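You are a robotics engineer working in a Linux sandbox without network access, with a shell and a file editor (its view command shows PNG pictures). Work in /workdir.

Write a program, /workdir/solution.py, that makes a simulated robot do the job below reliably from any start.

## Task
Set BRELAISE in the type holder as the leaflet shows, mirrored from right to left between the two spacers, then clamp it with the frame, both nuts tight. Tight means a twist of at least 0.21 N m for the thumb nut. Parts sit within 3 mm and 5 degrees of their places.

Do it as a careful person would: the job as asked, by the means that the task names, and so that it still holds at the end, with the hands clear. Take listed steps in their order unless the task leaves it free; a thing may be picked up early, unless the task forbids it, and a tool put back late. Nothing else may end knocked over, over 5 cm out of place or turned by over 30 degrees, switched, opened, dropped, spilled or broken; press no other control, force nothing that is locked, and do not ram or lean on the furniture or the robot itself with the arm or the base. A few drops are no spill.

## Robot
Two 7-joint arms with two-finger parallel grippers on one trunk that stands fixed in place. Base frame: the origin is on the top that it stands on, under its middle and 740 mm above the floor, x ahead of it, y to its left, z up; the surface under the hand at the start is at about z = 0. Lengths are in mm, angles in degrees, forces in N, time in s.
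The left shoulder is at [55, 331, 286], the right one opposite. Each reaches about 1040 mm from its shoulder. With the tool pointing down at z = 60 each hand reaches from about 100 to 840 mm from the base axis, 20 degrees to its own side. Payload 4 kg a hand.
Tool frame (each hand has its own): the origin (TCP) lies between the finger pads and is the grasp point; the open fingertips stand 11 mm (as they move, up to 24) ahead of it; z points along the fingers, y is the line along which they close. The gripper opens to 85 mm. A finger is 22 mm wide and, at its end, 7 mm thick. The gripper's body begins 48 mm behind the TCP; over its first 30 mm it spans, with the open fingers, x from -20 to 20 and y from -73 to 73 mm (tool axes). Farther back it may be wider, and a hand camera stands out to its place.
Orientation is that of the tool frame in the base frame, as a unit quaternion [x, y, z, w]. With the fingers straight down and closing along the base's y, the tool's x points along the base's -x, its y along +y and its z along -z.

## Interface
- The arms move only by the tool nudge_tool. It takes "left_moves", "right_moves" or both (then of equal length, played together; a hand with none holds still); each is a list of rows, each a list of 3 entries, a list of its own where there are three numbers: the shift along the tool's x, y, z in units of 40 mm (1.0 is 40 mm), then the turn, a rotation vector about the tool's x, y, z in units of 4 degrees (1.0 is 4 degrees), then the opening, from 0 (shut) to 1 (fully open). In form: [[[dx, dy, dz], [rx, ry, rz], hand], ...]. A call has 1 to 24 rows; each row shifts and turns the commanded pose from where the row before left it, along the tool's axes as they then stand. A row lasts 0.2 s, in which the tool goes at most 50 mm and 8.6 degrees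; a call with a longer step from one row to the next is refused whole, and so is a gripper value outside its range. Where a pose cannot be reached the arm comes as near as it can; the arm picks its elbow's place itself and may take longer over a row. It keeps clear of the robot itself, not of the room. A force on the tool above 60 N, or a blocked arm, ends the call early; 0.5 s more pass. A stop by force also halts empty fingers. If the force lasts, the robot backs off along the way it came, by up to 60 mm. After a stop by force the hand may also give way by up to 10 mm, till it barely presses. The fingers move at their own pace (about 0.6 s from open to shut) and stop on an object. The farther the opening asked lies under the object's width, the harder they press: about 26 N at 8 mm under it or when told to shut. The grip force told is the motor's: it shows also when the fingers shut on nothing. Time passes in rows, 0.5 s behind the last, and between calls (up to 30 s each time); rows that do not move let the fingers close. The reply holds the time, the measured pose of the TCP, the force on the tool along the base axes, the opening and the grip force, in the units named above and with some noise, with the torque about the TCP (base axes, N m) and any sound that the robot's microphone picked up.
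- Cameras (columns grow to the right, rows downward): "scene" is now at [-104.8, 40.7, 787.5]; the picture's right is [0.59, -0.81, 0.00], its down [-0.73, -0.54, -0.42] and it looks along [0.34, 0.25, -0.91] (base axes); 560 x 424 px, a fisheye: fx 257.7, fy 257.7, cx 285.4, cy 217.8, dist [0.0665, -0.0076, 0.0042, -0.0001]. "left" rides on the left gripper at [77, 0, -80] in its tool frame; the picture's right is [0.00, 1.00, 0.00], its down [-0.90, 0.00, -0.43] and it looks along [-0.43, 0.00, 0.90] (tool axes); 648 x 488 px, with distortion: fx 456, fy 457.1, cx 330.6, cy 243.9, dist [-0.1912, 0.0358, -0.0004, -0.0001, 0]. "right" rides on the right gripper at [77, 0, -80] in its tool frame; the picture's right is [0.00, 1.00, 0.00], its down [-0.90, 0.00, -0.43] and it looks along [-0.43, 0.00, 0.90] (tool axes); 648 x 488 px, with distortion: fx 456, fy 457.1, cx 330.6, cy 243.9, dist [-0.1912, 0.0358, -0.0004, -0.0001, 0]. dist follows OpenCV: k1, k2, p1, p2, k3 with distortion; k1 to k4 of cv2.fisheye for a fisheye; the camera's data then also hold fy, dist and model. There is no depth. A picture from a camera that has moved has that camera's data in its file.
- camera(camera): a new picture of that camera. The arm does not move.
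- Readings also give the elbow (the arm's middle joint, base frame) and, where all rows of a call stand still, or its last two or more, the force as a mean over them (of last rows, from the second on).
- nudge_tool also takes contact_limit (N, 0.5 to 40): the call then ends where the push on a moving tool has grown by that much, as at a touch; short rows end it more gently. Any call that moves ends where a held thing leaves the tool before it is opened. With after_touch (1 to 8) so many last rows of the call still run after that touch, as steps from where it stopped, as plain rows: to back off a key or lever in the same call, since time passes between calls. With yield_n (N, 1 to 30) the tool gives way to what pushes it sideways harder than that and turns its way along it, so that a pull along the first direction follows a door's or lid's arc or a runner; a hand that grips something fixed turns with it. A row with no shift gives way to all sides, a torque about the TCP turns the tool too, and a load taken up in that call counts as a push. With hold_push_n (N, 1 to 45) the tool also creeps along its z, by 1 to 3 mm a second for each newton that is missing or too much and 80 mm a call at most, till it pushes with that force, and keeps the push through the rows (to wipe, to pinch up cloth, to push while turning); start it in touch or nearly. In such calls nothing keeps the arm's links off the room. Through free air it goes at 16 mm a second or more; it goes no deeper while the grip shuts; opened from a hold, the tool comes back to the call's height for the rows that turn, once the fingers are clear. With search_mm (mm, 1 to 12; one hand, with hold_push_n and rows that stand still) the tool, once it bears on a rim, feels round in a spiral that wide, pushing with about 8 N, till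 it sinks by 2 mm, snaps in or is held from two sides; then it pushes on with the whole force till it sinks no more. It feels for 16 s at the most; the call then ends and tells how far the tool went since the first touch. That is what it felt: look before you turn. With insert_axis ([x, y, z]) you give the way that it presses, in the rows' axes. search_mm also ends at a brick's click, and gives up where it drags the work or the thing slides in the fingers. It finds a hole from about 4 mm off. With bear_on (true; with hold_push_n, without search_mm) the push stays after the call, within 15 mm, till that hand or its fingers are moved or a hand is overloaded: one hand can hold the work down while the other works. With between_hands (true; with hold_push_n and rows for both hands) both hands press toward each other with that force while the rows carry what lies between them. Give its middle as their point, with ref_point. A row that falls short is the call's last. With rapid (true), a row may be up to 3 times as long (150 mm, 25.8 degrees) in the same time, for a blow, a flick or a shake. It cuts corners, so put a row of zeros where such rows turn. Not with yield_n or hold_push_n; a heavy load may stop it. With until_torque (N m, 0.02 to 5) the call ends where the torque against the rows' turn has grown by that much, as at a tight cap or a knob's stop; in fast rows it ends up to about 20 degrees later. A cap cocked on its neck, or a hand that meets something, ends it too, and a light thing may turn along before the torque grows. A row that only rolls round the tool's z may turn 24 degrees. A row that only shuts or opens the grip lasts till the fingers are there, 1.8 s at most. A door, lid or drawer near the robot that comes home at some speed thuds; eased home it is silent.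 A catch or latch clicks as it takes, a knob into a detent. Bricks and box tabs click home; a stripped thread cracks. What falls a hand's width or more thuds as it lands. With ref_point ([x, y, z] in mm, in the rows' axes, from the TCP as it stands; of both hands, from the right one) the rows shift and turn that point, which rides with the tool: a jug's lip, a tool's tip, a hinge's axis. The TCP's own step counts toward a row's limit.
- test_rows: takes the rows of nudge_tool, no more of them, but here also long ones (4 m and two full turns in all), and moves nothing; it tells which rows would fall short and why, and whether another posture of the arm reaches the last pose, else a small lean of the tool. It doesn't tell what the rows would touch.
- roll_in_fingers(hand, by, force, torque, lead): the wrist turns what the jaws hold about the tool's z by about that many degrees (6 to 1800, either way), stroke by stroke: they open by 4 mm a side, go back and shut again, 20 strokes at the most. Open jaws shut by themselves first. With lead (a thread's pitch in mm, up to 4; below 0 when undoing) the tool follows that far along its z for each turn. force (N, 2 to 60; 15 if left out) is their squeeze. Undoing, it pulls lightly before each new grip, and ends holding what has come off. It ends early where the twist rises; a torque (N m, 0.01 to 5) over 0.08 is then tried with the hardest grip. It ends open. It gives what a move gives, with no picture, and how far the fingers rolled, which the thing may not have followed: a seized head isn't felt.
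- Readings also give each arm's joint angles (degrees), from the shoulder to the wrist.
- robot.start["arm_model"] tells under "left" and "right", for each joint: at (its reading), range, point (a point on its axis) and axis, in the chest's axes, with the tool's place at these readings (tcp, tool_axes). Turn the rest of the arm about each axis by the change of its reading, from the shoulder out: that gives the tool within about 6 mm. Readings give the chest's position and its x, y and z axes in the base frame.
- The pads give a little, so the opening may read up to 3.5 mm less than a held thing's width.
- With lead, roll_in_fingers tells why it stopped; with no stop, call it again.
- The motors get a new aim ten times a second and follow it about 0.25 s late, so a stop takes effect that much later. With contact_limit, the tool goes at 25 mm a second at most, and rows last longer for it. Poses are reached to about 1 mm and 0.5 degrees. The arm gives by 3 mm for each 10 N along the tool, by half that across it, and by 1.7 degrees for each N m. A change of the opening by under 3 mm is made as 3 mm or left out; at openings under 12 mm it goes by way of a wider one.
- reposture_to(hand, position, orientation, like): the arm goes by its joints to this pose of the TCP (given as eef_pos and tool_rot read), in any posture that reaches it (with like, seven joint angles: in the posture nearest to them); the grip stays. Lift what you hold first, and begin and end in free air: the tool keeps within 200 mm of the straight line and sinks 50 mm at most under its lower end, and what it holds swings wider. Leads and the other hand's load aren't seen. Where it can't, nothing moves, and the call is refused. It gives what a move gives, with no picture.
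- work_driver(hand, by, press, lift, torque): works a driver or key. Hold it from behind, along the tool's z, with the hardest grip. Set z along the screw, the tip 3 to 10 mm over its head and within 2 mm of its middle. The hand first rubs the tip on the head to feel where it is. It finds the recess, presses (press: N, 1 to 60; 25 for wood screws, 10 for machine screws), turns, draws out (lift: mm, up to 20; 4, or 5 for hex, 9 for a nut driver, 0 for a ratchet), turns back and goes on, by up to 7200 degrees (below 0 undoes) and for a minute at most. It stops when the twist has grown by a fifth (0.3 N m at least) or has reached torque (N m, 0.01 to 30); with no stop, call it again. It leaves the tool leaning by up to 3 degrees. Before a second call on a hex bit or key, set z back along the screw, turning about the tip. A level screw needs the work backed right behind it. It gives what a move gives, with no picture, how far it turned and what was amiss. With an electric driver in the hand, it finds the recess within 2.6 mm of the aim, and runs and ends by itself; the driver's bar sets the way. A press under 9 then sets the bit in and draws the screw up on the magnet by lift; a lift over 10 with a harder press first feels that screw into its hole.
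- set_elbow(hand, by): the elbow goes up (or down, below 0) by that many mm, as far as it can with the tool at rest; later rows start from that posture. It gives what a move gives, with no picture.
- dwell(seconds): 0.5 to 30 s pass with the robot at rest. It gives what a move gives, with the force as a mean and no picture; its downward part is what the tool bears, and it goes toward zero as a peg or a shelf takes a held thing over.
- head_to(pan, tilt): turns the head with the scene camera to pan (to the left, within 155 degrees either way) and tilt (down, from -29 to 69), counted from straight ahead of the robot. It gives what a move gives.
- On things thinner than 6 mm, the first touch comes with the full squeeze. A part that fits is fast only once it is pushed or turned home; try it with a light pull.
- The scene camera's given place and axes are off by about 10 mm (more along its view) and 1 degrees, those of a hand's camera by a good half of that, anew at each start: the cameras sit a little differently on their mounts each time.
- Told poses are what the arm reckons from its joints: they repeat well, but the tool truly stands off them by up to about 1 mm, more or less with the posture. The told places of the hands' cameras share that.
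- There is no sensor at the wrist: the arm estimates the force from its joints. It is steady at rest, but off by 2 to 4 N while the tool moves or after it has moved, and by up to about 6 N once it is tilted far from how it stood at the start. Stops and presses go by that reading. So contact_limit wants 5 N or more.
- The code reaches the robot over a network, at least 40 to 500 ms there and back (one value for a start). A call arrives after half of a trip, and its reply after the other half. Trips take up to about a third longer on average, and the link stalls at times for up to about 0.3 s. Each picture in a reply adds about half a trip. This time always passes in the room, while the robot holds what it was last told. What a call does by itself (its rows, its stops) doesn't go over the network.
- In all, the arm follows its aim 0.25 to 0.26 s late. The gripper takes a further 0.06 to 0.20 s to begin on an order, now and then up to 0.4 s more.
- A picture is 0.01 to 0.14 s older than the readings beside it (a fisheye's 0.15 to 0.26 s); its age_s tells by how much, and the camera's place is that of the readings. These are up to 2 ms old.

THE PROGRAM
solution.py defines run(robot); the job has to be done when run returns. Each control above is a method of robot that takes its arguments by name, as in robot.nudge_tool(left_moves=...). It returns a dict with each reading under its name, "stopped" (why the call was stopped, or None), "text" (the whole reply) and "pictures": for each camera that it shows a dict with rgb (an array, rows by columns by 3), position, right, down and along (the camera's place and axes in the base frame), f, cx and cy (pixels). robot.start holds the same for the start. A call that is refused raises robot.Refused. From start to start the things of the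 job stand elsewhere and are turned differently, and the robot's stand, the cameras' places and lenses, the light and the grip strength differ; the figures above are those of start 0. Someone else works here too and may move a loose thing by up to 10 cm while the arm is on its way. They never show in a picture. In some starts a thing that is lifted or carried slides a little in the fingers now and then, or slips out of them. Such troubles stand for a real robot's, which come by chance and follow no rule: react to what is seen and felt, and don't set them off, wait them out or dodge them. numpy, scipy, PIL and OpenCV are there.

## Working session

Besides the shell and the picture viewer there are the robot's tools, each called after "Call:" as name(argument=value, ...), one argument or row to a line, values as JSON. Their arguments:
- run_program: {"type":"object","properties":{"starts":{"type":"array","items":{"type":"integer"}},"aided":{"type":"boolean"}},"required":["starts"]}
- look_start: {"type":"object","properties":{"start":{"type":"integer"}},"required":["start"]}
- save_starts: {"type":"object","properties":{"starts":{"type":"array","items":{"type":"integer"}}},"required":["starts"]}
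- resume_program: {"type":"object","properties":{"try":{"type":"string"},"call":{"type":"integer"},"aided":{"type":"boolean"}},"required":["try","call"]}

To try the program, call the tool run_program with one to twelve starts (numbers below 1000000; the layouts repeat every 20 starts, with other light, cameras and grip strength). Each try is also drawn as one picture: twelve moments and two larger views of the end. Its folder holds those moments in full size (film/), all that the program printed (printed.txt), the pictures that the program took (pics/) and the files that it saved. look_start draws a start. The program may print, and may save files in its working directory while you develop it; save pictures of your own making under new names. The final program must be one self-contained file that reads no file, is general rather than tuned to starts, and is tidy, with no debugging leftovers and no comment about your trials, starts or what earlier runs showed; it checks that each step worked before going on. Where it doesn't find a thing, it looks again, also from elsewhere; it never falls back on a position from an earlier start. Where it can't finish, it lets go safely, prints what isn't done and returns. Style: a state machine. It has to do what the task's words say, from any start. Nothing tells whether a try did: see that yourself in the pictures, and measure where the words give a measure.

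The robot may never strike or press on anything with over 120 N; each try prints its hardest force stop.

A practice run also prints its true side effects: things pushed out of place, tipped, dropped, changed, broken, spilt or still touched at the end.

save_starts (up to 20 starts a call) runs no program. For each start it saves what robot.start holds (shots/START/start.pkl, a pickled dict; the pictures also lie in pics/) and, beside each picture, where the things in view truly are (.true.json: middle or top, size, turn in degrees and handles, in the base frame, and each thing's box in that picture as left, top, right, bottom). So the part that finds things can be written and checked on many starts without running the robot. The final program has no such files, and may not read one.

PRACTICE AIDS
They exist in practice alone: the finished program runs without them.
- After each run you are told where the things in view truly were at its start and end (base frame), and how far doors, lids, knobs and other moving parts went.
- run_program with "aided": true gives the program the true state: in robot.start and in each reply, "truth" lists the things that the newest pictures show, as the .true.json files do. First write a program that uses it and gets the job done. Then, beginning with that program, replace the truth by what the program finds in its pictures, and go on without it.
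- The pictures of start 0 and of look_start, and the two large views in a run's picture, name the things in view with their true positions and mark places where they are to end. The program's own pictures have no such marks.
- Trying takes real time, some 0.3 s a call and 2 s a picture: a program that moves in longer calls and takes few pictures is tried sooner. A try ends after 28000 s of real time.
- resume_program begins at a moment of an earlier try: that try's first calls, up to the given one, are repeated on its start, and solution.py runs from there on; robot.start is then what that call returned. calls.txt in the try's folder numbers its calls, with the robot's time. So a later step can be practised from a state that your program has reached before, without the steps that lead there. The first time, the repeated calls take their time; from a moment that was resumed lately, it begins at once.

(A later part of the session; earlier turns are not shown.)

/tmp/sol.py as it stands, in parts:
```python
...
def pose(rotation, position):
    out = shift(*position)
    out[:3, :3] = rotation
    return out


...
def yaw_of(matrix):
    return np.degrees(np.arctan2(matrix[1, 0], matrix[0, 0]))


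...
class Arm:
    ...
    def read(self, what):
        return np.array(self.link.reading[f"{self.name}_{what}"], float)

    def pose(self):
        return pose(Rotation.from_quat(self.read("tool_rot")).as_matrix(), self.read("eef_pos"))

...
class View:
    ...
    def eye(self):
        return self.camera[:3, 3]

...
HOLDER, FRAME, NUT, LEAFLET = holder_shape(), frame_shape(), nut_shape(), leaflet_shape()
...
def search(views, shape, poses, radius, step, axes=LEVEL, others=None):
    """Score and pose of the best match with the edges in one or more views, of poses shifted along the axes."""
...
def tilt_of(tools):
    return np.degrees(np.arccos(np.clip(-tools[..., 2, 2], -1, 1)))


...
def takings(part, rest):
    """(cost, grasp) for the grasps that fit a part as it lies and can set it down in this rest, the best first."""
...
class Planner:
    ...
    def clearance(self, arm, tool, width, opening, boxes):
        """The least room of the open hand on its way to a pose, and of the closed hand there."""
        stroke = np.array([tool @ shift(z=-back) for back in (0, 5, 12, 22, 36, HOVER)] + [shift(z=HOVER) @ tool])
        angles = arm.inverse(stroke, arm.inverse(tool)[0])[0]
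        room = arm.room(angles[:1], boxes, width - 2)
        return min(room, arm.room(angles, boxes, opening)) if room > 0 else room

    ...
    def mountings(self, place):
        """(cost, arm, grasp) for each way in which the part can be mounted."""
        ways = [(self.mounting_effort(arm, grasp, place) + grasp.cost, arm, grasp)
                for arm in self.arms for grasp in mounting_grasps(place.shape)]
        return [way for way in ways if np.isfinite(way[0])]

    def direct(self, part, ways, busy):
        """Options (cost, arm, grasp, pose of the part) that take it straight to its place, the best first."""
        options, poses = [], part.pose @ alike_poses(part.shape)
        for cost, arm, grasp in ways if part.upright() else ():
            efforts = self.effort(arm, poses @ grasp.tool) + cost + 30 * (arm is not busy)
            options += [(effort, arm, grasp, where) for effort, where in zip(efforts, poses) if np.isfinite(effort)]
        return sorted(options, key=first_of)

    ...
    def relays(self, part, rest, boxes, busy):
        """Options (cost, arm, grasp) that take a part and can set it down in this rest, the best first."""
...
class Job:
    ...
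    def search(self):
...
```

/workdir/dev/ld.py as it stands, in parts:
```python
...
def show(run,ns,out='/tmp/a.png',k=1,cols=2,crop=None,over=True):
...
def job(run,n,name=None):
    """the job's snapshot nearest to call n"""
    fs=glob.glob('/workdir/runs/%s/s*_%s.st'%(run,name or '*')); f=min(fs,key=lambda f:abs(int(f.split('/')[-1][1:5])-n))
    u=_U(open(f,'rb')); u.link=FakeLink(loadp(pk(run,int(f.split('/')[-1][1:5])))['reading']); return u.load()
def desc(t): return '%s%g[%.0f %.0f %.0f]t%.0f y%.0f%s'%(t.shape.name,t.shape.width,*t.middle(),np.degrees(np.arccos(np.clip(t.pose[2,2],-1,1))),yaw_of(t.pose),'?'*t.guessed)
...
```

Call:
run_program(
  starts=[41,42,44,45,46,47,49,50,51,53,55,57],
  aided=true,
)

```text
start 41: the program ran to its end; ended at 1219 s after 441 calls; force stops 0; side effects: none; picture: runs/021_start41/film.png
truly, at the start (base frame, mm): type holder middle [264.0, -186.0, 22.0], turned -85.0 degrees; letter b block middle [181.0, 16.0, 12.0], turned -177.0 degrees; letter r block middle [306.0, 11.0, 16.0], turned -117.0 degrees; letter e block middle [351.0, 62.0, 16.0], turned -90.0 degrees; letter l block middle [306.0, 107.0, 16.0], turned 22.0 degrees; letter a block middle [357.0, 126.0, 16.0], turned 89.0 degrees; letter i block middle [290.0, 154.0, 16.0], turned -90.0 degrees; letter s block middle [216.0, 164.0, 16.0], turned 150.0 degrees; letter e block middle [351.0, 16.0, 16.0], turned -90.0 degrees; blank spacer middle [229.0, 62.0, 14.0], turned -90.0 degrees; blank spacer middle [229.0, 16.0, 14.0], turned -90.0 degrees; clamp frame middle [242.0, -467.0, 19.0], turned -90.0 degrees; thumb nut middle [313.0, -397.0, 12.0], turned -90.0 degrees; thumb nut middle [313.0, -477.0, 12.0], turned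 -90.0 degrees; foil type leaflet middle [505.0, -465.0, 133.0], turned -87.0 degrees; type clamp tray middle [270.0, -467.0, 8.0], turned -90.0 degrees
truly, at the end (base frame, mm): type holder middle [264.0, -186.0, 22.0], turned -85.0 degrees; letter b block middle [231.0, -250.0, 28.0], turned -85.0 degrees; letter r block middle [229.0, -231.0, 28.0], turned -85.0 degrees; letter e block middle [227.0, -213.0, 28.0], turned -85.0 degrees; letter l block middle [226.0, -197.0, 28.0], turned -85.0 degrees; letter a block middle [225.0, -178.0, 28.0], turned -85.0 degrees; letter s block middle [222.0, -147.0, 28.0], turned 95.0 degrees; letter e block middle [220.0, -130.0, 28.0], turned -85.0 degrees; blank spacer middle [219.0, -115.0, 26.0], turned 95.0 degrees; blank spacer middle [232.0, -265.0, 26.0], turned 95.0 degrees; clamp frame middle [260.0, -338.0, 21.0], turned -2.0 degrees; thumb nut middle [313.0, -397.0, 12.0], turned -90.0 degrees; thumb nut middle [313.0, -477.0, 12.0], turned -90.0 degrees; type clamp tray middle [270.0, -467.0, 8.0], turned -90.0 degrees
SET_BLOCK: the left hand was stopped: injected drop
SET_BLOCK: the left hand was stopped: injected drop
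SET_BLOCK: the left hand was stopped: injected drop
LAY_FRAME: the right hand was stopped: injected drop
LAY_FRAME: the right hand was stopped: injected drop
GRASP: the fingers met something beside the frame
CHOOSE: no hand can take the frame where it lies
CHOOSE: no hand can take the frame where it lies
CHOOSE: no hand can take the frame where it lies
CHOOSE: no hand can take the frame where it lies
CHOOSE: no hand can take the frame where it lies
CHOOSE: no hand can take the frame where it lies
CHOOSE: no hand can take the frame where it lies
CHOOSE: no hand can take the frame where it lies
CHOOSE: no hand can take the frame where it lies
CHOOSE: no hand can take the frame where it lies
Not done: the frame isn't mounted
Not done: the nut isn't mounted
Not done: the nut isn't mounted

start 42: the program ran to its end; ended at 1063 s after 458 calls; force stops 0; side effects: none; picture: runs/021_start42/film.png
truly, at the start (base frame, mm): type holder middle [229.0, -182.0, 22.0], turned -88.0 degrees; letter b block middle [185.0, -29.0, 12.0], turned 92.0 degrees; letter r block middle [228.0, 11.0, 16.0], turned -79.0 degrees; letter e block middle [301.0, 62.0, 16.0], turned -90.0 degrees; letter l block middle [240.0, 108.0, 16.0], turned -90.0 degrees; letter a block middle [301.0, 154.0, 16.0], turned -90.0 degrees; letter i block middle [280.0, 104.0, 16.0], turned -27.0 degrees; letter s block middle [194.0, 159.0, 16.0], turned 83.0 degrees; letter e block middle [301.0, 16.0, 16.0], turned -90.0 degrees; blank spacer middle [179.0, 62.0, 14.0], turned -90.0 degrees; blank spacer middle [179.0, 16.0, 14.0], turned -90.0 degrees; clamp frame middle [192.0, -467.0, 19.0], turned -90.0 degrees; thumb nut middle [265.0, -388.0, 12.0], turned -177.0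 degrees; thumb nut middle [263.0, -477.0, 12.0], turned -90.0 degrees; foil type leaflet middle [469.0, -520.0, 133.0], turned -94.0 degrees; type clamp tray middle [220.0, -467.0, 8.0], turned -90.0 degrees
truly, at the end (base frame, mm): type holder middle [229.0, -182.0, 22.0], turned -88.0 degrees; letter b block middle [192.0, -244.0, 28.0], turned -88.0 degrees; letter r block middle [191.0, -225.0, 28.0], turned -88.0 degrees; letter e block middle [188.0, -124.0, 28.0], turned -88.0 degrees; letter l block middle [191.0, -191.0, 28.0], turned -88.0 degrees; letter a block middle [190.0, -172.0, 28.0], turned -88.0 degrees; letter s block middle [189.0, -141.0, 28.0], turned 92.0 degrees; letter e block middle [191.0, -207.0, 28.0], turned -88.0 degrees; blank spacer middle [188.0, -108.0, 26.0], turned -88.0 degrees; blank spacer middle [193.0, -260.0, 26.0], turned -88.0 degrees; clamp frame middle [236.0, -217.0, 30.0], turned 86.0 degrees; thumb nut middle [265.0, -389.0, 12.0], turned -177.0 degrees; thumb nut middle [263.0, -478.0, 12.0], turned -90.0 degrees; type clamp tray middle [220.0, -469.0, 8.0], turned -90.0 degrees; foil type leaflet middle [469.0, -520.0, 133.0], turned -94.0 degrees
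SET_BLOCK: the left hand was stopped: injected drop
GRASP: the fingers missed the letter L
SET_BLOCK: the left hand was stopped: injected drop
LAY_FRAME: the right hand was stopped: injected drop
GRASP: the fingers missed the frame
LAY_FRAME: the right hand was stopped: injected drop
CHOOSE: no hand can take the frame where it lies
CHOOSE: no hand can take the frame where it lies
CHOOSE: no hand can take the frame where it lies
CHOOSE: no hand can take the frame where it lies
CHOOSE: no hand can take the frame where it lies
CHOOSE: no hand can take the frame where it lies
CHOOSE: no hand can take the frame where it lies
CHOOSE: no hand can take the frame where it lies
CHOOSE: no hand can take the frame where it lies
CHOOSE: no hand can take the frame where it lies
Not done: the frame isn't mounted
Not done: the nut isn't mounted
Not done: the nut isn't mounted

start 44: the program ran to its end; ended at 2051 s after 605 calls; force stops 0; side effects: none; picture: runs/021_start44/film.png
truly, at the start (base frame, mm): type holder middle [221.0, -134.0, 22.0], turned -96.0 degrees; letter b block middle [301.0, 158.0, 16.0], turned -90.0 degrees; letter r block middle [240.0, 66.0, 16.0], turned -90.0 degrees; letter e block middle [301.0, 112.0, 16.0], turned -90.0 degrees; letter l block middle [117.0, 245.0, 8.0], turned -36.0 degrees; letter a block middle [293.0, 204.0, 16.0], turned -135.0 degrees; letter i block middle [240.0, 204.0, 16.0], turned -90.0 degrees; letter s block middle [179.0, 204.0, 16.0], turned -90.0 degrees; letter e block middle [301.0, 66.0, 16.0], turned -90.0 degrees; blank spacer middle [192.0, 114.0, 14.0], turned 25.0 degrees; blank spacer middle [179.0, 66.0, 14.0], turned -90.0 degrees; clamp frame middle [192.0, -417.0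, 19.0], turned -90.0 degrees; thumb nut middle [263.0, -347.0, 12.0], turned -90.0 degrees; thumb nut middle [263.0, -427.0, 12.0], turned -90.0 degrees; foil type leaflet middle [456.0, -514.0, 133.0], turned -88.0 degrees; letter p block middle [240.0, 112.0, 16.0], turned -90.0 degrees
truly, at the end (base frame, mm): type holder middle [221.0, -134.0, 22.0], turned -96.0 degrees; letter b block middle [176.0, -190.0, 28.0], turned -96.0 degrees; letter r block middle [178.0, -172.0, 28.0], turned -96.0 degrees; letter e block middle [189.0, -71.0, 28.0], turned -96.0 degrees; letter l block middle [182.0, -137.0, 28.0], turned -96.0 degrees; letter a block middle [184.0, -119.0, 28.0], turned -96.0 degrees; letter i block middle [185.0, -103.0, 28.0], turned -96.0 degrees; letter s block middle [187.0, -88.0, 28.0], turned -96.0 degrees; letter e block middle [180.0, -154.0, 28.0], turned -96.0 degrees; blank spacer middle [174.0, -206.0, 26.0], turned -96.0 degrees; clamp frame middle [183.0, -129.0, 29.0], turned 84.0 degrees; thumb nut middle [171.0, -235.0, 39.0], turned 52.0 degrees; thumb nut middle [194.0, -24.0, 39.0], turned -59.0 degrees; type clamp tray middle [220.0, -417.0, 8.0], turned -90.0 degrees; foil type leaflet middle [456.0, -514.0, 133.0], turned -88.0 degrees
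SET_BLOCK: the right hand was stopped: injected drop
LAY_FRAME: the right hand was stopped: injected drop
START_NUT: the right hand was stopped: injected drop

start 45: the program ran to its end; ended at 2345 s after 608 calls; force stops 0; side effects: none; picture: runs/021_start45/film.png
truly, at the start (base frame, mm): type holder middle [267.0, -186.0, 22.0], turned -93.0 degrees; letter b block middle [343.0, 111.0, 16.0], turned -88.0 degrees; letter r block middle [284.0, 18.0, 16.0], turned -88.0 degrees; letter e block middle [344.0, 65.0, 16.0], turned -88.0 degrees; letter l block middle [282.0, 121.0, 16.0], turned -166.0 degrees; letter a block middle [341.0, 157.0, 16.0], turned -88.0 degrees; letter i block middle [280.0, 156.0, 16.0], turned -88.0 degrees; letter s block middle [219.0, 154.0, 16.0], turned -88.0 degrees; letter e block middle [345.0, 19.0, 16.0], turned -88.0 degrees; blank spacer middle [222.0, 62.0, 14.0], turned -88.0 degrees; blank spacer middle [223.0, 16.0, 14.0], turned -88.0 degrees; clamp frame middle [242.0, -467.0, 19.0], turned -90.0 degrees; thumb nut middle [313.0, -397.0, 12.0], turned -90.0 degrees; thumb nut middle [313.0, -477.0, 12.0], turned -90.0 degrees; letter p block middle [283.0, 64.0, 16.0], turned -88.0 degrees; brass type tray middle [282.0, 87.0, 6.0], turned -88.0 degrees
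truly, at the end (base frame, mm): type holder middle [267.0, -186.0, 22.0], turned -93.0 degrees; letter b block middle [225.0, -245.0, 28.0], turned -93.0 degrees; letter r block middle [226.0, -226.0, 28.0], turned -93.0 degrees; letter e block middle [232.0, -125.0, 28.0], turned -93.0 degrees; letter l block middle [228.0, -192.0, 28.0], turned -93.0 degrees; letter a block middle [229.0, -173.0, 28.0], turned -93.0 degrees; letter i block middle [230.0, -157.0, 28.0], turned 87.0 degrees; letter s block middle [231.0, -142.0, 28.0], turned -93.0 degrees; letter e block middle [227.0, -208.0, 28.0], turned -93.0 degrees; blank spacer middle [224.0, -261.0, 26.0], turned -93.0 degrees; clamp frame middle [229.0, -184.0, 29.0], turned 87.0 degrees; thumb nut middle [234.0, -78.0, 39.0], turned -3.0 degrees; thumb nut middle [222.0, -290.0, 39.0], turned -1.0 degrees; type clamp tray middle [270.0, -467.0, 8.0], turned -90.0 degrees
SET_BLOCK: the left hand was stopped: injected drop
SET_BLOCK: the left hand was stopped: stopped in row 12 (left hand): the held thing left the tool; the commanded pose is now the measured one
LAY_FRAME: the right hand was stopped: injected drop

start 46: the program ran to its end; ended at 2111 s after 679 calls; force stops 0; side effects: none; picture: runs/021_start46/film.png
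truly, at the start (base frame, mm): type holder middle [248.0, -190.0, 22.0], turned -90.0 degrees; letter b block middle [301.0, 108.0, 16.0], turned -90.0 degrees; letter r block middle [283.0, 52.0, 16.0], turned 88.0 degrees; letter e block middle [128.0, -17.0, 12.0], turned 104.0 degrees; letter l block middle [212.0, 195.0, 12.0], turned 95.0 degrees; letter a block middle [301.0, 154.0, 16.0], turned -90.0 degrees; letter i block middle [130.0, 107.0, 12.0], turned -92.0 degrees; letter s block middle [179.0, 154.0, 16.0], turned -90.0 degrees; letter e block middle [255.0, 9.0, 16.0], turned -14.0 degrees; blank spacer middle [179.0, 62.0, 14.0], turned -90.0 degrees; blank spacer middle [179.0, 16.0, 14.0], turned -90.0 degrees; clamp frame middle [192.0, -467.0, 19.0], turned -90.0 degrees; thumb nut middle [263.0, -397.0, 12.0], turned -90.0 degrees; thumb nut middle [263.0, -477.0, 12.0], turned -90.0 degrees; foil type leaflet middle [505.0, -427.0, 133.0], turned -98.0 degrees; letter p block middle [240.0, 62.0, 16.0], turned -90.0 degrees
truly, at the end (base frame, mm): type holder middle [248.0, -190.0, 22.0], turned -90.0 degrees; letter b block middle [209.0, -251.0, 28.0], turned -90.0 degrees; letter r block middle [209.0, -232.0, 28.0], turned -90.0 degrees; letter e block middle [209.0, -131.0, 28.0], turned -90.0 degrees; letter l block middle [209.0, -198.0, 28.0], turned -90.0 degrees; letter a block middle [209.0, -179.0, 28.0], turned -90.0 degrees; letter i block middle [209.0, -163.0, 28.0], turned -90.0 degrees; letter s block middle [209.0, -148.0, 28.0], turned -90.0 degrees; letter e block middle [209.0, -214.0, 28.0], turned -90.0 degrees; blank spacer middle [209.0, -115.0, 26.0], turned -90.0 degrees; blank spacer middle [209.0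, -267.0, 26.0], turned -90.0 degrees; clamp frame middle [210.0, -190.0, 29.0], turned 90.0 degrees; thumb nut middle [209.0, -84.0, 39.0], turned 4.0 degrees; thumb nut middle [208.0, -296.0, 39.0], turned 36.0 degrees; type clamp tray middle [220.0, -467.0, 8.0], turned -90.0 degrees
SET_BLOCK: the left hand was stopped: injected drop
SET_BLOCK: the left hand was stopped: injected drop
SET_BLOCK: the left hand was stopped: injected drop
SET_BLOCK: the left hand was stopped: injected drop
START_NUT: the left hand was stopped: injected drop

start 47: the program ran to its end; ended at 1317 s after 536 calls; force stops 0; side effects: none; picture: runs/021_start47/film.png
truly, at the start (base frame, mm): type holder middle [273.0, -137.0, 22.0], turned -94.0 degrees; letter b block middle [337.0, 173.0, 16.0], turned -89.0 degrees; letter r block middle [278.0, 79.0, 16.0], turned -89.0 degrees; letter e block middle [338.0, 127.0, 16.0], turned -89.0 degrees; letter l block middle [276.0, 171.0, 16.0], turned -89.0 degrees; letter a block middle [336.0, 219.0, 16.0], turned -89.0 degrees; letter i block middle [275.0, 217.0, 16.0], turned -89.0 degrees; letter s block middle [359.0, 24.0, 12.0], turned -93.0 degrees; letter e block middle [339.0, 81.0, 16.0], turned -89.0 degrees; blank spacer middle [216.0, 124.0, 14.0], turned -89.0 degrees; blank spacer middle [217.0, 78.0, 14.0], turned -89.0 degrees; clamp frame middle [242.0, -417.0, 19.0], turned -90.0 degrees; thumb nut middle [299.0, -345.0, 12.0], turned -94.0 degrees; thumb nut middle [313.0, -427.0, 12.0], turned -90.0 degrees; foil type leaflet middle [522.0, -480.0, 133.0], turned -95.0 degrees; letter p block middle [277.0, 125.0, 16.0], turned -89.0 degrees
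truly, at the end (base frame, mm): type holder middle [279.0, -107.0, 22.0], turned -92.0 degrees; letter b block middle [238.0, -166.0, 28.0], turned -92.0 degrees; letter r block middle [238.0, -148.0, 28.0], turned -92.0 degrees; letter e block middle [243.0, -46.0, 28.0], turned -92.0 degrees; letter l block middle [240.0, -113.0, 28.0], turned -92.0 degrees; letter a block middle [241.0, -95.0, 28.0], turned -92.0 degrees; letter i block middle [242.0, -78.0, 28.0], turned -92.0 degrees; letter s block middle [242.0, -64.0, 28.0], turned -92.0 degrees; letter e block middle [240.0, -130.0, 28.0], turned -92.0 degrees; blank spacer middle [244.0, -31.0, 26.0], turned -92.0 degrees; blank spacer middle [237.0, -182.0, 26.0], turned -92.0 degrees; clamp frame middle [199.0, -103.0, 17.0], turned -92.0 degrees; thumb nut middle [299.0, -345.0, 12.0], turned -94.0 degrees; thumb nut middle [313.0, -427.0, 12.0], turned -90.0 degrees; type clamp tray middle [270.0, -417.0, 8.0], turned -90.0 degrees
SET_BLOCK: the left hand was stopped: stopped in row 7 (left hand): the held thing left the tool; the commanded pose is now the measured one
SET_BLOCK: the left hand was stopped: injected drop
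SET_BLOCK: the right hand was stopped: injected drop
SET_BLOCK: the right hand was stopped: injected drop
LAY_FRAME: the type holder isn't where it was
LAY_FRAME: the frame has slipped out of the fingers
CHOOSE: no hand can take the frame where it lies
CHOOSE: no hand can take the frame where it lies
CHOOSE: no hand can take the frame where it lies
CHOOSE: no hand can take the frame where it lies
CHOOSE: no hand can take the frame where it lies
CHOOSE: no hand can take the frame where it lies
CHOOSE: no hand can take the frame where it lies
CHOOSE: no hand can take the frame where it lies
CHOOSE: no hand can take the frame where it lies
CHOOSE: no hand can take the frame where it lies
CHOOSE: no hand can take the frame where it lies
Not done: the frame isn't mounted
Not done: the nut isn't mounted
Not done: the nut isn't mounted

start 49: the program ran to its end; ended at 2928 s after 674 calls; force stops 0; side effects: none; picture: runs/021_start49/film.png
truly, at the start (base frame, mm): type holder middle [270.0, -137.0, 22.0], turned -87.0 degrees; letter b block middle [333.0, 158.0, 16.0], turned 159.0 degrees; letter r block middle [281.0, 72.0, 16.0], turned -88.0 degrees; letter e block middle [275.0, 205.0, 16.0], turned 86.0 degrees; letter l block middle [278.0, 164.0, 16.0], turned -88.0 degrees; letter a block middle [338.0, 212.0, 16.0], turned -88.0 degrees; letter i block middle [309.0, 25.0, 12.0], turned 94.0 degrees; letter s block middle [216.0, 208.0, 16.0], turned -88.0 degrees; letter e block middle [342.0, 74.0, 16.0], turned -88.0 degrees; blank spacer middle [219.0, 116.0, 14.0], turned -88.0 degrees; blank spacer middle [220.0, 70.0, 14.0], turned -88.0 degrees; clamp frame middle [242.0, -417.0, 19.0], turned -90.0 degrees; thumb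 nut middle [318.0, -302.0, 12.0], turned -159.0 degrees; thumb nut middle [313.0, -427.0, 12.0], turned -90.0 degrees; foil type leaflet middle [469.0, -390.0, 133.0], turned -90.0 degrees; letter p block middle [280.0, 118.0, 16.0], turned -88.0 degrees
truly, at the end (base frame, mm): type holder middle [270.0, -137.0, 22.0], turned -87.0 degrees; letter b block middle [235.0, -200.0, 28.0], turned -87.0 degrees; letter r block middle [234.0, -182.0, 28.0], turned -87.0 degrees; letter e block middle [228.0, -80.0, 28.0], turned -87.0 degrees; letter l block middle [232.0, -147.0, 28.0], turned -87.0 degrees; letter a block middle [231.0, -129.0, 28.0], turned -87.0 degrees; letter i block middle [230.0, -112.0, 28.0], turned -87.0 degrees; letter s block middle [229.0, -97.0, 28.0], turned -87.0 degrees; letter e block middle [233.0, -164.0, 28.0], turned -87.0 degrees; blank spacer middle [236.0, -216.0, 26.0], turned -87.0 degrees; clamp frame middle [232.0, -139.0, 29.0], turned 93.0 degrees; thumb nut middle [238.0, -245.0, 39.0], turned -84.0 degrees; thumb nut middle [225.0, -34.0, 40.0], turned 68.0 degrees; type clamp tray middle [270.0, -417.0, 8.0], turned -90.0 degrees
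SET_BLOCK: the left hand was stopped: injected drop
SET_BLOCK: the left hand was stopped: injected drop
GRASP: the fingers missed the nut
START_NUT: the left hand was stopped: injected drop
START_NUT: the left hand was stopped: injected drop
START_NUT: the left hand was stopped: injected drop

start 50: the program ran to its end; ended at 3195 s after 926 calls; force stops 0; side effects: none; picture: runs/021_start50/film.png
truly, at the start (base frame, mm): type holder middle [271.0, -160.0, 22.0], turned -91.0 degrees; letter b block middle [301.0, 108.0, 16.0], turned -90.0 degrees; letter r block middle [240.0, 16.0, 16.0], turned -90.0 degrees; letter e block middle [301.0, 62.0, 16.0], turned -90.0 degrees; letter l block middle [232.0, 161.0, 16.0], turned 20.0 degrees; letter a block middle [301.0, 154.0, 16.0], turned -90.0 degrees; letter i block middle [138.0, 195.0, 12.0], turned 111.0 degrees; letter s block middle [229.0, 108.0, 16.0], turned 35.0 degrees; letter e block middle [301.0, 16.0, 16.0], turned -90.0 degrees; blank spacer middle [165.0, 68.0, 14.0], turned 43.0 degrees; blank spacer middle [179.0, 16.0, 14.0], turned -90.0 degrees; clamp frame middle [192.0, -467.0, 19.0], turned -90.0 degrees; thumb nut middle [264.0, -381.0, 12.0], turned -17.0 degrees; thumb nut middle [263.0, -477.0, 12.0], turned -90.0 degrees; foil type leaflet middle [497.0, -446.0, 133.0], turned -81.0 degrees; letter p block middle [240.0, 62.0, 16.0], turned -90.0 degrees
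truly, at the end (base frame, mm): type holder middle [271.0, -160.0, 22.0], turned -91.0 degrees; letter b block middle [231.0, -220.0, 28.0], turned -91.0 degrees; letter r block middle [231.0, -202.0, 28.0], turned -91.0 degrees; letter e block middle [301.0, 62.0, 16.0], turned -90.0 degrees; letter l block middle [232.0, -167.0, 28.0], turned -91.0 degrees; letter a block middle [232.0, -149.0, 28.0], turned -91.0 degrees; letter s block middle [243.0, -41.0, 38.0], turned 69.0 degrees; letter e block middle [232.0, -184.0, 28.0], turned -91.0 degrees; blank spacer middle [165.0, 68.0, 14.0], turned 43.0 degrees; blank spacer middle [231.0, -236.0, 26.0], turned -91.0 degrees; clamp frame middle [192.0, -467.0, 19.0], turned -90.0 degrees; thumb nut middle [264.0, -381.0, 12.0], turned -17.0 degrees; thumb nut middle [263.0, -477.0, 12.0], turned -90.0 degrees; type clamp tray middle [220.0, -467.0, 8.0], turned -90.0 degrees
SET_BLOCK: the right hand was stopped: injected drop
SET_BLOCK: the right hand was stopped: injected drop
Not done: the letter S isn't mounted
Not done: the letter E isn't mounted
Not done: the spacer isn't mounted
Not done: the frame isn't mounted
Not done: the nut isn't mounted
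Not done: the nut isn't mounted

start 51: the program ran to its end; ended at 1853 s after 621 calls; force stops 0; side effects: none; picture: runs/021_start51/film.png
truly, at the start (base frame, mm): type holder middle [237.0, 25.0, 22.0], turned -94.0 degrees; letter b block middle [283.0, 317.0, 16.0], turned -84.0 degrees; letter r block middle [233.0, 219.0, 16.0], turned -84.0 degrees; letter e block middle [288.0, 271.0, 16.0], turned -84.0 degrees; letter l block middle [222.0, 310.0, 16.0], turned -84.0 degrees; letter a block middle [263.0, 367.0, 16.0], turned -166.0 degrees; letter i block middle [217.0, 356.0, 16.0], turned -84.0 degrees; letter s block middle [156.0, 349.0, 16.0], turned -84.0 degrees; letter e block middle [293.0, 226.0, 16.0], turned -84.0 degrees; blank spacer middle [167.0, 258.0, 14.0], turned -84.0 degrees; blank spacer middle [172.0, 212.0, 14.0], turned -84.0 degrees; clamp frame middle [192.0, -267.0, 19.0], turned -90.0 degrees; thumb nut middle [256.0, -160.0, 12.0], turned -161.0 degrees; thumb nut middle [263.0, -277.0, 12.0], turned -90.0 degrees; face cloth middle [246.0, 516.0, 18.0], its own corners [[344.0, 604.0, 16.0], [155.0, 605.0, 7.0], [146.0, 453.0, 7.0], [344.0, 426.0, 11.0]], 39% lying open; face cloth tray middle [245.0, 515.0, 20.0], turned -90.0 degrees
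truly, at the end (base frame, mm): type holder middle [237.0, 25.0, 22.0], turned -94.0 degrees; letter b block middle [194.0, -33.0, 28.0], turned -94.0 degrees; letter r block middle [195.0, -15.0, 28.0], turned -94.0 degrees; letter e block middle [203.0, 87.0, 28.0], turned -94.0 degrees; letter l block middle [198.0, 20.0, 28.0], turned -94.0 degrees; letter a block middle [200.0, 38.0, 28.0], turned -94.0 degrees; letter i block middle [200.0, 55.0, 28.0], turned -94.0 degrees; letter s block middle [202.0, 69.0, 28.0], turned 86.0 degrees; letter e block middle [196.0, 3.0, 28.0], turned -94.0 degrees; blank spacer middle [193.0, -49.0, 26.0], turned -94.0 degrees; clamp frame middle [199.0, 28.0, 29.0], turned -94.0 degrees; thumb nut middle [207.0, 133.0, 40.0], turned 145.0 degrees; thumb nut middle [190.0, -78.0, 40.0], turned 16.0 degrees; face cloth middle [246.0, 516.0, 18.0], its own corners [[344.0, 604.0, 16.0], [155.0, 605.0, 7.0], [146.0, 453.0, 7.0], [344.0, 426.0, 11.0]], 39% lying open; face cloth tray middle [245.0, 515.0, 20.0], turned -90.0 degrees
SET_BLOCK: the right hand was stopped: injected drop
SET_BLOCK: the left hand was stopped: injected drop
SET_BLOCK: the right hand was stopped: injected drop
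START_NUT: the right hand was stopped: injected drop

start 53: the program ran to its end; ended at 660 s after 299 calls; force stops 0; side effects: none; picture: runs/021_start53/film.png
truly, at the start (base frame, mm): type holder middle [235.0, 12.0, 22.0], turned -91.0 degrees; letter b block middle [294.0, 314.0, 16.0], turned -90.0 degrees; letter r block middle [232.0, 222.0, 16.0], turned -90.0 degrees; letter e block middle [294.0, 268.0, 16.0], turned -90.0 degrees; letter l block middle [210.0, 368.0, 16.0], turned 10.0 degrees; letter a block middle [294.0, 360.0, 16.0], turned -90.0 degrees; letter i block middle [252.0, 351.0, 16.0], turned 149.0 degrees; letter s block middle [172.0, 360.0, 16.0], turned -90.0 degrees; letter e block middle [284.0, 227.0, 16.0], turned 89.0 degrees; blank spacer middle [172.0, 268.0, 14.0], turned -90.0 degrees; blank spacer middle [171.0, 222.0, 14.0], turned -90.0 degrees; clamp frame middle [192.0, -267.0, 19.0], turned -90.0 degrees; thumb nut middle [263.0, -197.0, 12.0], turned -90.0 degrees; thumb nut middle [263.0, -277.0, 12.0], turned -90.0 degrees; face cloth middle [246.0, 516.0, 18.0], its own corners [[344.0, 604.0, 16.0], [155.0, 605.0, 7.0], [146.0, 453.0, 7.0], [344.0, 426.0, 11.0]], 39% lying open; face cloth tray middle [245.0, 515.0, 20.0], turned -90.0 degrees
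truly, at the end (base frame, mm): type holder middle [235.0, 12.0, 22.0], turned -91.0 degrees; letter b block middle [196.0, -49.0, 28.0], turned -91.0 degrees; letter r block middle [196.0, -30.0, 28.0], turned -91.0 degrees; letter e block middle [196.0, -12.0, 28.0], turned -91.0 degrees; letter l block middle [196.0, 4.0, 28.0], turned -91.0 degrees; letter a block middle [196.0, 23.0, 28.0], turned -91.0 degrees; letter i block middle [197.0, 39.0, 28.0], turned -91.0 degrees; letter s block middle [197.0, 54.0, 28.0], turned -91.0 degrees; letter e block middle [197.0, 71.0, 28.0], turned -91.0 degrees; blank spacer middle [196.0, -65.0, 26.0], turned -91.0 degrees; blank spacer middle [196.0, 87.0, 26.0], turned -91.0 degrees; clamp frame middle [192.0, -267.0, 19.0], turned -90.0 degrees; thumb nut middle [263.0, -197.0, 12.0], turned -90.0 degrees; thumb nut middle [263.0, -277.0, 12.0], turned -90.0 degrees; face cloth middle [246.0, 516.0, 18.0], its own corners [[344.0, 604.0, 16.0], [155.0, 605.0, 7.0], [146.0, 453.0, 7.0], [344.0, 426.0, 11.0]], 39% lying open; face cloth tray middle [245.0, 515.0, 20.0], turned -90.0 degrees
CHOOSE: no hand can take the frame where it lies
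CHOOSE: no hand can take the frame where it lies
CHOOSE: no hand can take the frame where it lies
CHOOSE: no hand can take the frame where it lies
CHOOSE: no hand can take the frame where it lies
CHOOSE: no hand can take the frame where it lies
CHOOSE: no hand can take the frame where it lies
CHOOSE: no hand can take the frame where it lies
CHOOSE: no hand can take the frame where it lies
CHOOSE: no hand can take the frame where it lies
CHOOSE: no hand can take the frame where it lies
CHOOSE: no hand can take the frame where it lies
CHOOSE: no hand can take the frame where it lies
Not done: the frame isn't mounted
Not done: the nut isn't mounted
Not done: the nut isn't mounted

start 55: the program ran to its end; ended at 1870 s after 594 calls; force stops 0; side effects: none; picture: runs/021_start55/film.png
truly, at the start (base frame, mm): type holder middle [281.0, -36.0, 22.0], turned -91.0 degrees; letter b block middle [351.0, 258.0, 16.0], turned -90.0 degrees; letter r block middle [290.0, 166.0, 16.0], turned -90.0 degrees; letter e block middle [351.0, 212.0, 16.0], turned -90.0 degrees; letter l block middle [346.0, 297.0, 16.0], turned -69.0 degrees; letter a block middle [182.0, 329.0, 12.0], turned -170.0 degrees; letter i block middle [290.0, 304.0, 16.0], turned -90.0 degrees; letter s block middle [229.0, 304.0, 16.0], turned -90.0 degrees; letter e block middle [351.0, 166.0, 16.0], turned -90.0 degrees; blank spacer middle [229.0, 212.0, 14.0], turned -90.0 degrees; blank spacer middle [229.0, 166.0, 14.0], turned -90.0 degrees; clamp frame middle [242.0, -317.0, 19.0], turned -90.0 degrees; thumb nut middle [302.0, -212.0, 12.0], turned -176.0 degrees; thumb nut middle [313.0, -327.0, 12.0], turned -90.0 degrees; letter p block middle [290.0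, 212.0, 16.0], turned -90.0 degrees; brass type tray middle [290.0, 235.0, 6.0], turned -90.0 degrees
truly, at the end (base frame, mm): type holder middle [281.0, -36.0, 22.0], turned -91.0 degrees; letter b block middle [241.0, -96.0, 28.0], turned -91.0 degrees; letter r block middle [242.0, -78.0, 28.0], turned -91.0 degrees; letter e block middle [242.0, 24.0, 28.0], turned -91.0 degrees; letter l block middle [242.0, -43.0, 28.0], turned -91.0 degrees; letter a block middle [242.0, -25.0, 28.0], turned -91.0 degrees; letter i block middle [242.0, -8.0, 28.0], turned -91.0 degrees; letter s block middle [242.0, 7.0, 28.0], turned -91.0 degrees; letter e block middle [242.0, -60.0, 28.0], turned -91.0 degrees; blank spacer middle [241.0, -112.0, 26.0], turned -91.0 degrees; clamp frame middle [241.0, -35.0, 29.0], turned -90.0 degrees; thumb nut middle [241.0, -141.0, 39.0], turned -74.0 degrees; thumb nut middle [243.0, 71.0, 40.0], turned 35.0 degrees; face cloth middle [296.0, 466.0, 18.0], its own corners [[394.0, 554.0, 16.0], [205.0, 555.0, 7.0], [196.0, 403.0, 7.0], [394.0, 376.0, 11.0]], 39% lying open; face cloth tray middle [295.0, 465.0, 20.0], turned -90.0 degrees
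SET_BLOCK: the left hand was stopped: injected drop
SET_BLOCK: the right hand was stopped: injected drop
SET_BLOCK: the right hand was stopped: injected drop
SET_DOWN: the right hand was stopped: out of reach
SET_DOWN: the right hand was stopped: out of reach
SET_DOWN: the right hand was stopped: out of reach
SET_BLOCK: the right hand was stopped: injected drop

start 57: the program ran to its end; ended at 2517 s after 719 calls; force stops 0; side effects: none; picture: runs/021_start57/film.png
truly, at the start (base frame, mm): type holder middle [261.0, -152.0, 22.0], turned 5.0 degrees; letter b block middle [351.0, 158.0, 16.0], turned -90.0 degrees; letter r block middle [290.0, 66.0, 16.0], turned -90.0 degrees; letter e block middle [181.0, 152.0, 12.0], turned -7.0 degrees; letter l block middle [271.0, 168.0, 16.0], turned 157.0 degrees; letter a block middle [351.0, 204.0, 16.0], turned -90.0 degrees; letter i block middle [290.0, 204.0, 16.0], turned -90.0 degrees; letter s block middle [229.0, 204.0, 16.0], turned -90.0 degrees; letter e block middle [351.0, 66.0, 16.0], turned -90.0 degrees; blank spacer middle [229.0, 112.0, 14.0], turned -90.0 degrees; blank spacer middle [229.0, 66.0, 14.0], turned -90.0 degrees; clamp frame middle [243.0, -406.0, 19.0], turned -85.0 degrees; thumb nut middle [308.0, -330.0, 12.0], turned -85.0 degrees; thumb nut middle [314.0, -410.0, 12.0], turned -85.0 degrees; foil type leaflet middle [493.0, -506.0, 133.0], turned -90.0 degrees; letter p block middle [290.0, 112.0, 16.0], turned -90.0 degrees
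truly, at the end (base frame, mm): type holder middle [261.0, -152.0, 22.0], turned 5.0 degrees; letter b block middle [324.0, -186.0, 28.0], turned 5.0 degrees; letter r block middle [306.0, -187.0, 28.0], turned 5.0 degrees; letter e block middle [288.0, -188.0, 28.0], turned 5.0 degrees; letter l block middle [272.0, -190.0, 28.0], turned 5.0 degrees; letter a block middle [253.0, -192.0, 28.0], turned 5.0 degrees; letter i block middle [237.0, -193.0, 28.0], turned -175.0 degrees; letter s block middle [222.0, -195.0, 28.0], turned -175.0 degrees; letter e block middle [205.0, -196.0, 28.0], turned 5.0 degrees; blank spacer middle [189.0, -197.0, 26.0], turned -175.0 degrees; blank spacer middle [340.0, -184.0, 26.0], turned -175.0 degrees; clamp frame middle [264.0, -190.0, 29.0], turned 5.0 degrees; thumb nut middle [370.0, -182.0, 40.0], turned -33.0 degrees; thumb nut middle [158.0, -200.0, 40.0], turned 29.0 degrees; type clamp tray middle [271.0, -403.0, 8.0], turned -85.0 degrees
SET_BLOCK: the left hand was stopped: injected drop
SET_BLOCK: the right hand was stopped: injected drop
SET_BLOCK: the left hand was stopped: injected drop
GRASP: the left hand was stopped: stopped in row 5 (left hand): the held thing left the tool; the commanded pose is now the measured one
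GRASP: the left hand was stopped: stopped in row 5 (left hand): the held thing left the tool; the commanded pose is now the measured one
GRASP: the left hand was stopped: stopped in row 5 (left hand): the held thing left the tool; the commanded pose is now the measured one
SET_BLOCK: the left hand was stopped: injected drop
START_NUT: the right hand was stopped: injected drop
START_NUT: the right hand was stopped: injected drop
```

```bash
cd /workdir/dev; grep -n "== \|!!" ../runs/021_start53/log.txt | sed -n '/step 10/,$p' | head -12; python - <<'E'
from t_plan import *
import re
run='021_start53'
L=open('../runs/%s/log.txt'%run).read()
n=int(re.search(r'== CHOOSE step 10 @(\d+)\n[^\n]*!! Trouble no hand',L).group(1)); print(n)
j=job(run,n,'choose'); b=j.bench
print([desc(t) for t in b.loose],[(k.name,v.doubt,np.round(v.pose[:3,3]),round(yaw_of(v.pose))) for k,v in b.large.items()])
f=[t for t in b.loose if t.shape is FRAME][0]; print(f.pose,f.doubt)
ways=j.planner.mountings(j.goal); print(len(ways))
boxes=b.boxes(but=[f]); d=j.planner.direct(f,ways,j.hands.arm); print(len(d))
for c,a,g,w in d[:8]: print(a.name,round(c),np.round((w@g.tool)[:3,3]),round(tilt_of(w@g.tool)),[round(j.planner.clearance(a,w@g.tool,50,50+s,boxes),1) for s in (13,9,6,4)])
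print(len(takings(f,np.eye(4))),len(j.planner.relays(f,np.eye(4),boxes,j.hands.arm)))
show(run,[n-1],k=2,cols=1)
E
```

```text
423: 888 == CHECK step 10 @249
427: 894 == CHOOSE step 10 @250
428: 894 == INSPECT step 10 @250
448: 925 == CHOOSE step 10 @256
449: 925 == SEARCH step 10 @256
453: 942 == CHOOSE step 10 @258
458: 953 == CHOOSE step 10 @261
459: 955 !! Trouble no hand can take the frame where it lies
460: 955 == RECOVER step 10 @261
465: 971 == CHOOSE step 10 @264
466: 978 !! Trouble no hand can take the frame where it lies
467: 978 == RECOVER step 10 @264
261
['frame0[192 -267 19]t0 y90', 'nut0[263 -277 12]t0 y-0?', 'nut0[263 -197 11]t0 y0?', 'P18[233 268 15]t0 y-90', 'T20[172 315 15]t0 y-90'] [('leaflet', 12.0, array([ 504., -273.,    0.]), -90), ('holder', 0.0, array([197.,  12.,   0.]), -91), ('cloth tray', 1.0, array([245., 517.,   0.]), 90), ('type tray', 1.0, array([233., 293.,   0.]), 89), ('clamp tray', 12.0, array([ 224., -262.,    0.]), 90)]
[[   0.     -1.      0.    192.09]
 [   1.      0.      0.   -266.59]
 [  -0.      0.      1.     15.89]
 [   0.      0.      0.      1.  ]] 0.7943549785864806
132
64
left 38 [ 192. -287.   33.] 0 [np.float64(-10.6), np.float64(-10.6), np.float64(-10.6), np.float64(-10.6)]
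left 43 [ 192. -299.   33.] 0 [np.float64(-10.6), np.float64(-10.6), np.float64(-10.6), np.float64(-10.6)]
left 47 [ 192. -287.   36.] 0 [np.float64(-7.9), np.float64(-7.9), np.float64(-7.9), np.float64(-7.9)]
left 48 [ 192. -290.   34.] 8 [np.float64(-10.6), np.float64(-10.6), np.float64(-10.6), np.float64(-10.6)]
left 48 [ 192. -311.   33.] 0 [np.float64(-10.6), np.float64(-10.6), np.float64(-10.6), np.float64(-10.6)]
right 49 [ 192. -226.   34.] 24 [np.float64(-10.1), np.float64(-10.1), np.float64(-10.1), np.float64(-10.1)]
right 49 [ 192. -235.   34.] 32 [np.float64(-10.0), np.float64(-10.0), np.float64(-10.0), np.float64(-10.0)]
right 52 [ 192. -214.   34.] 24 [np.float64(-10.1), np.float64(-10.1), np.float64(-10.1), np.float64(-10.1)]
350 0
```

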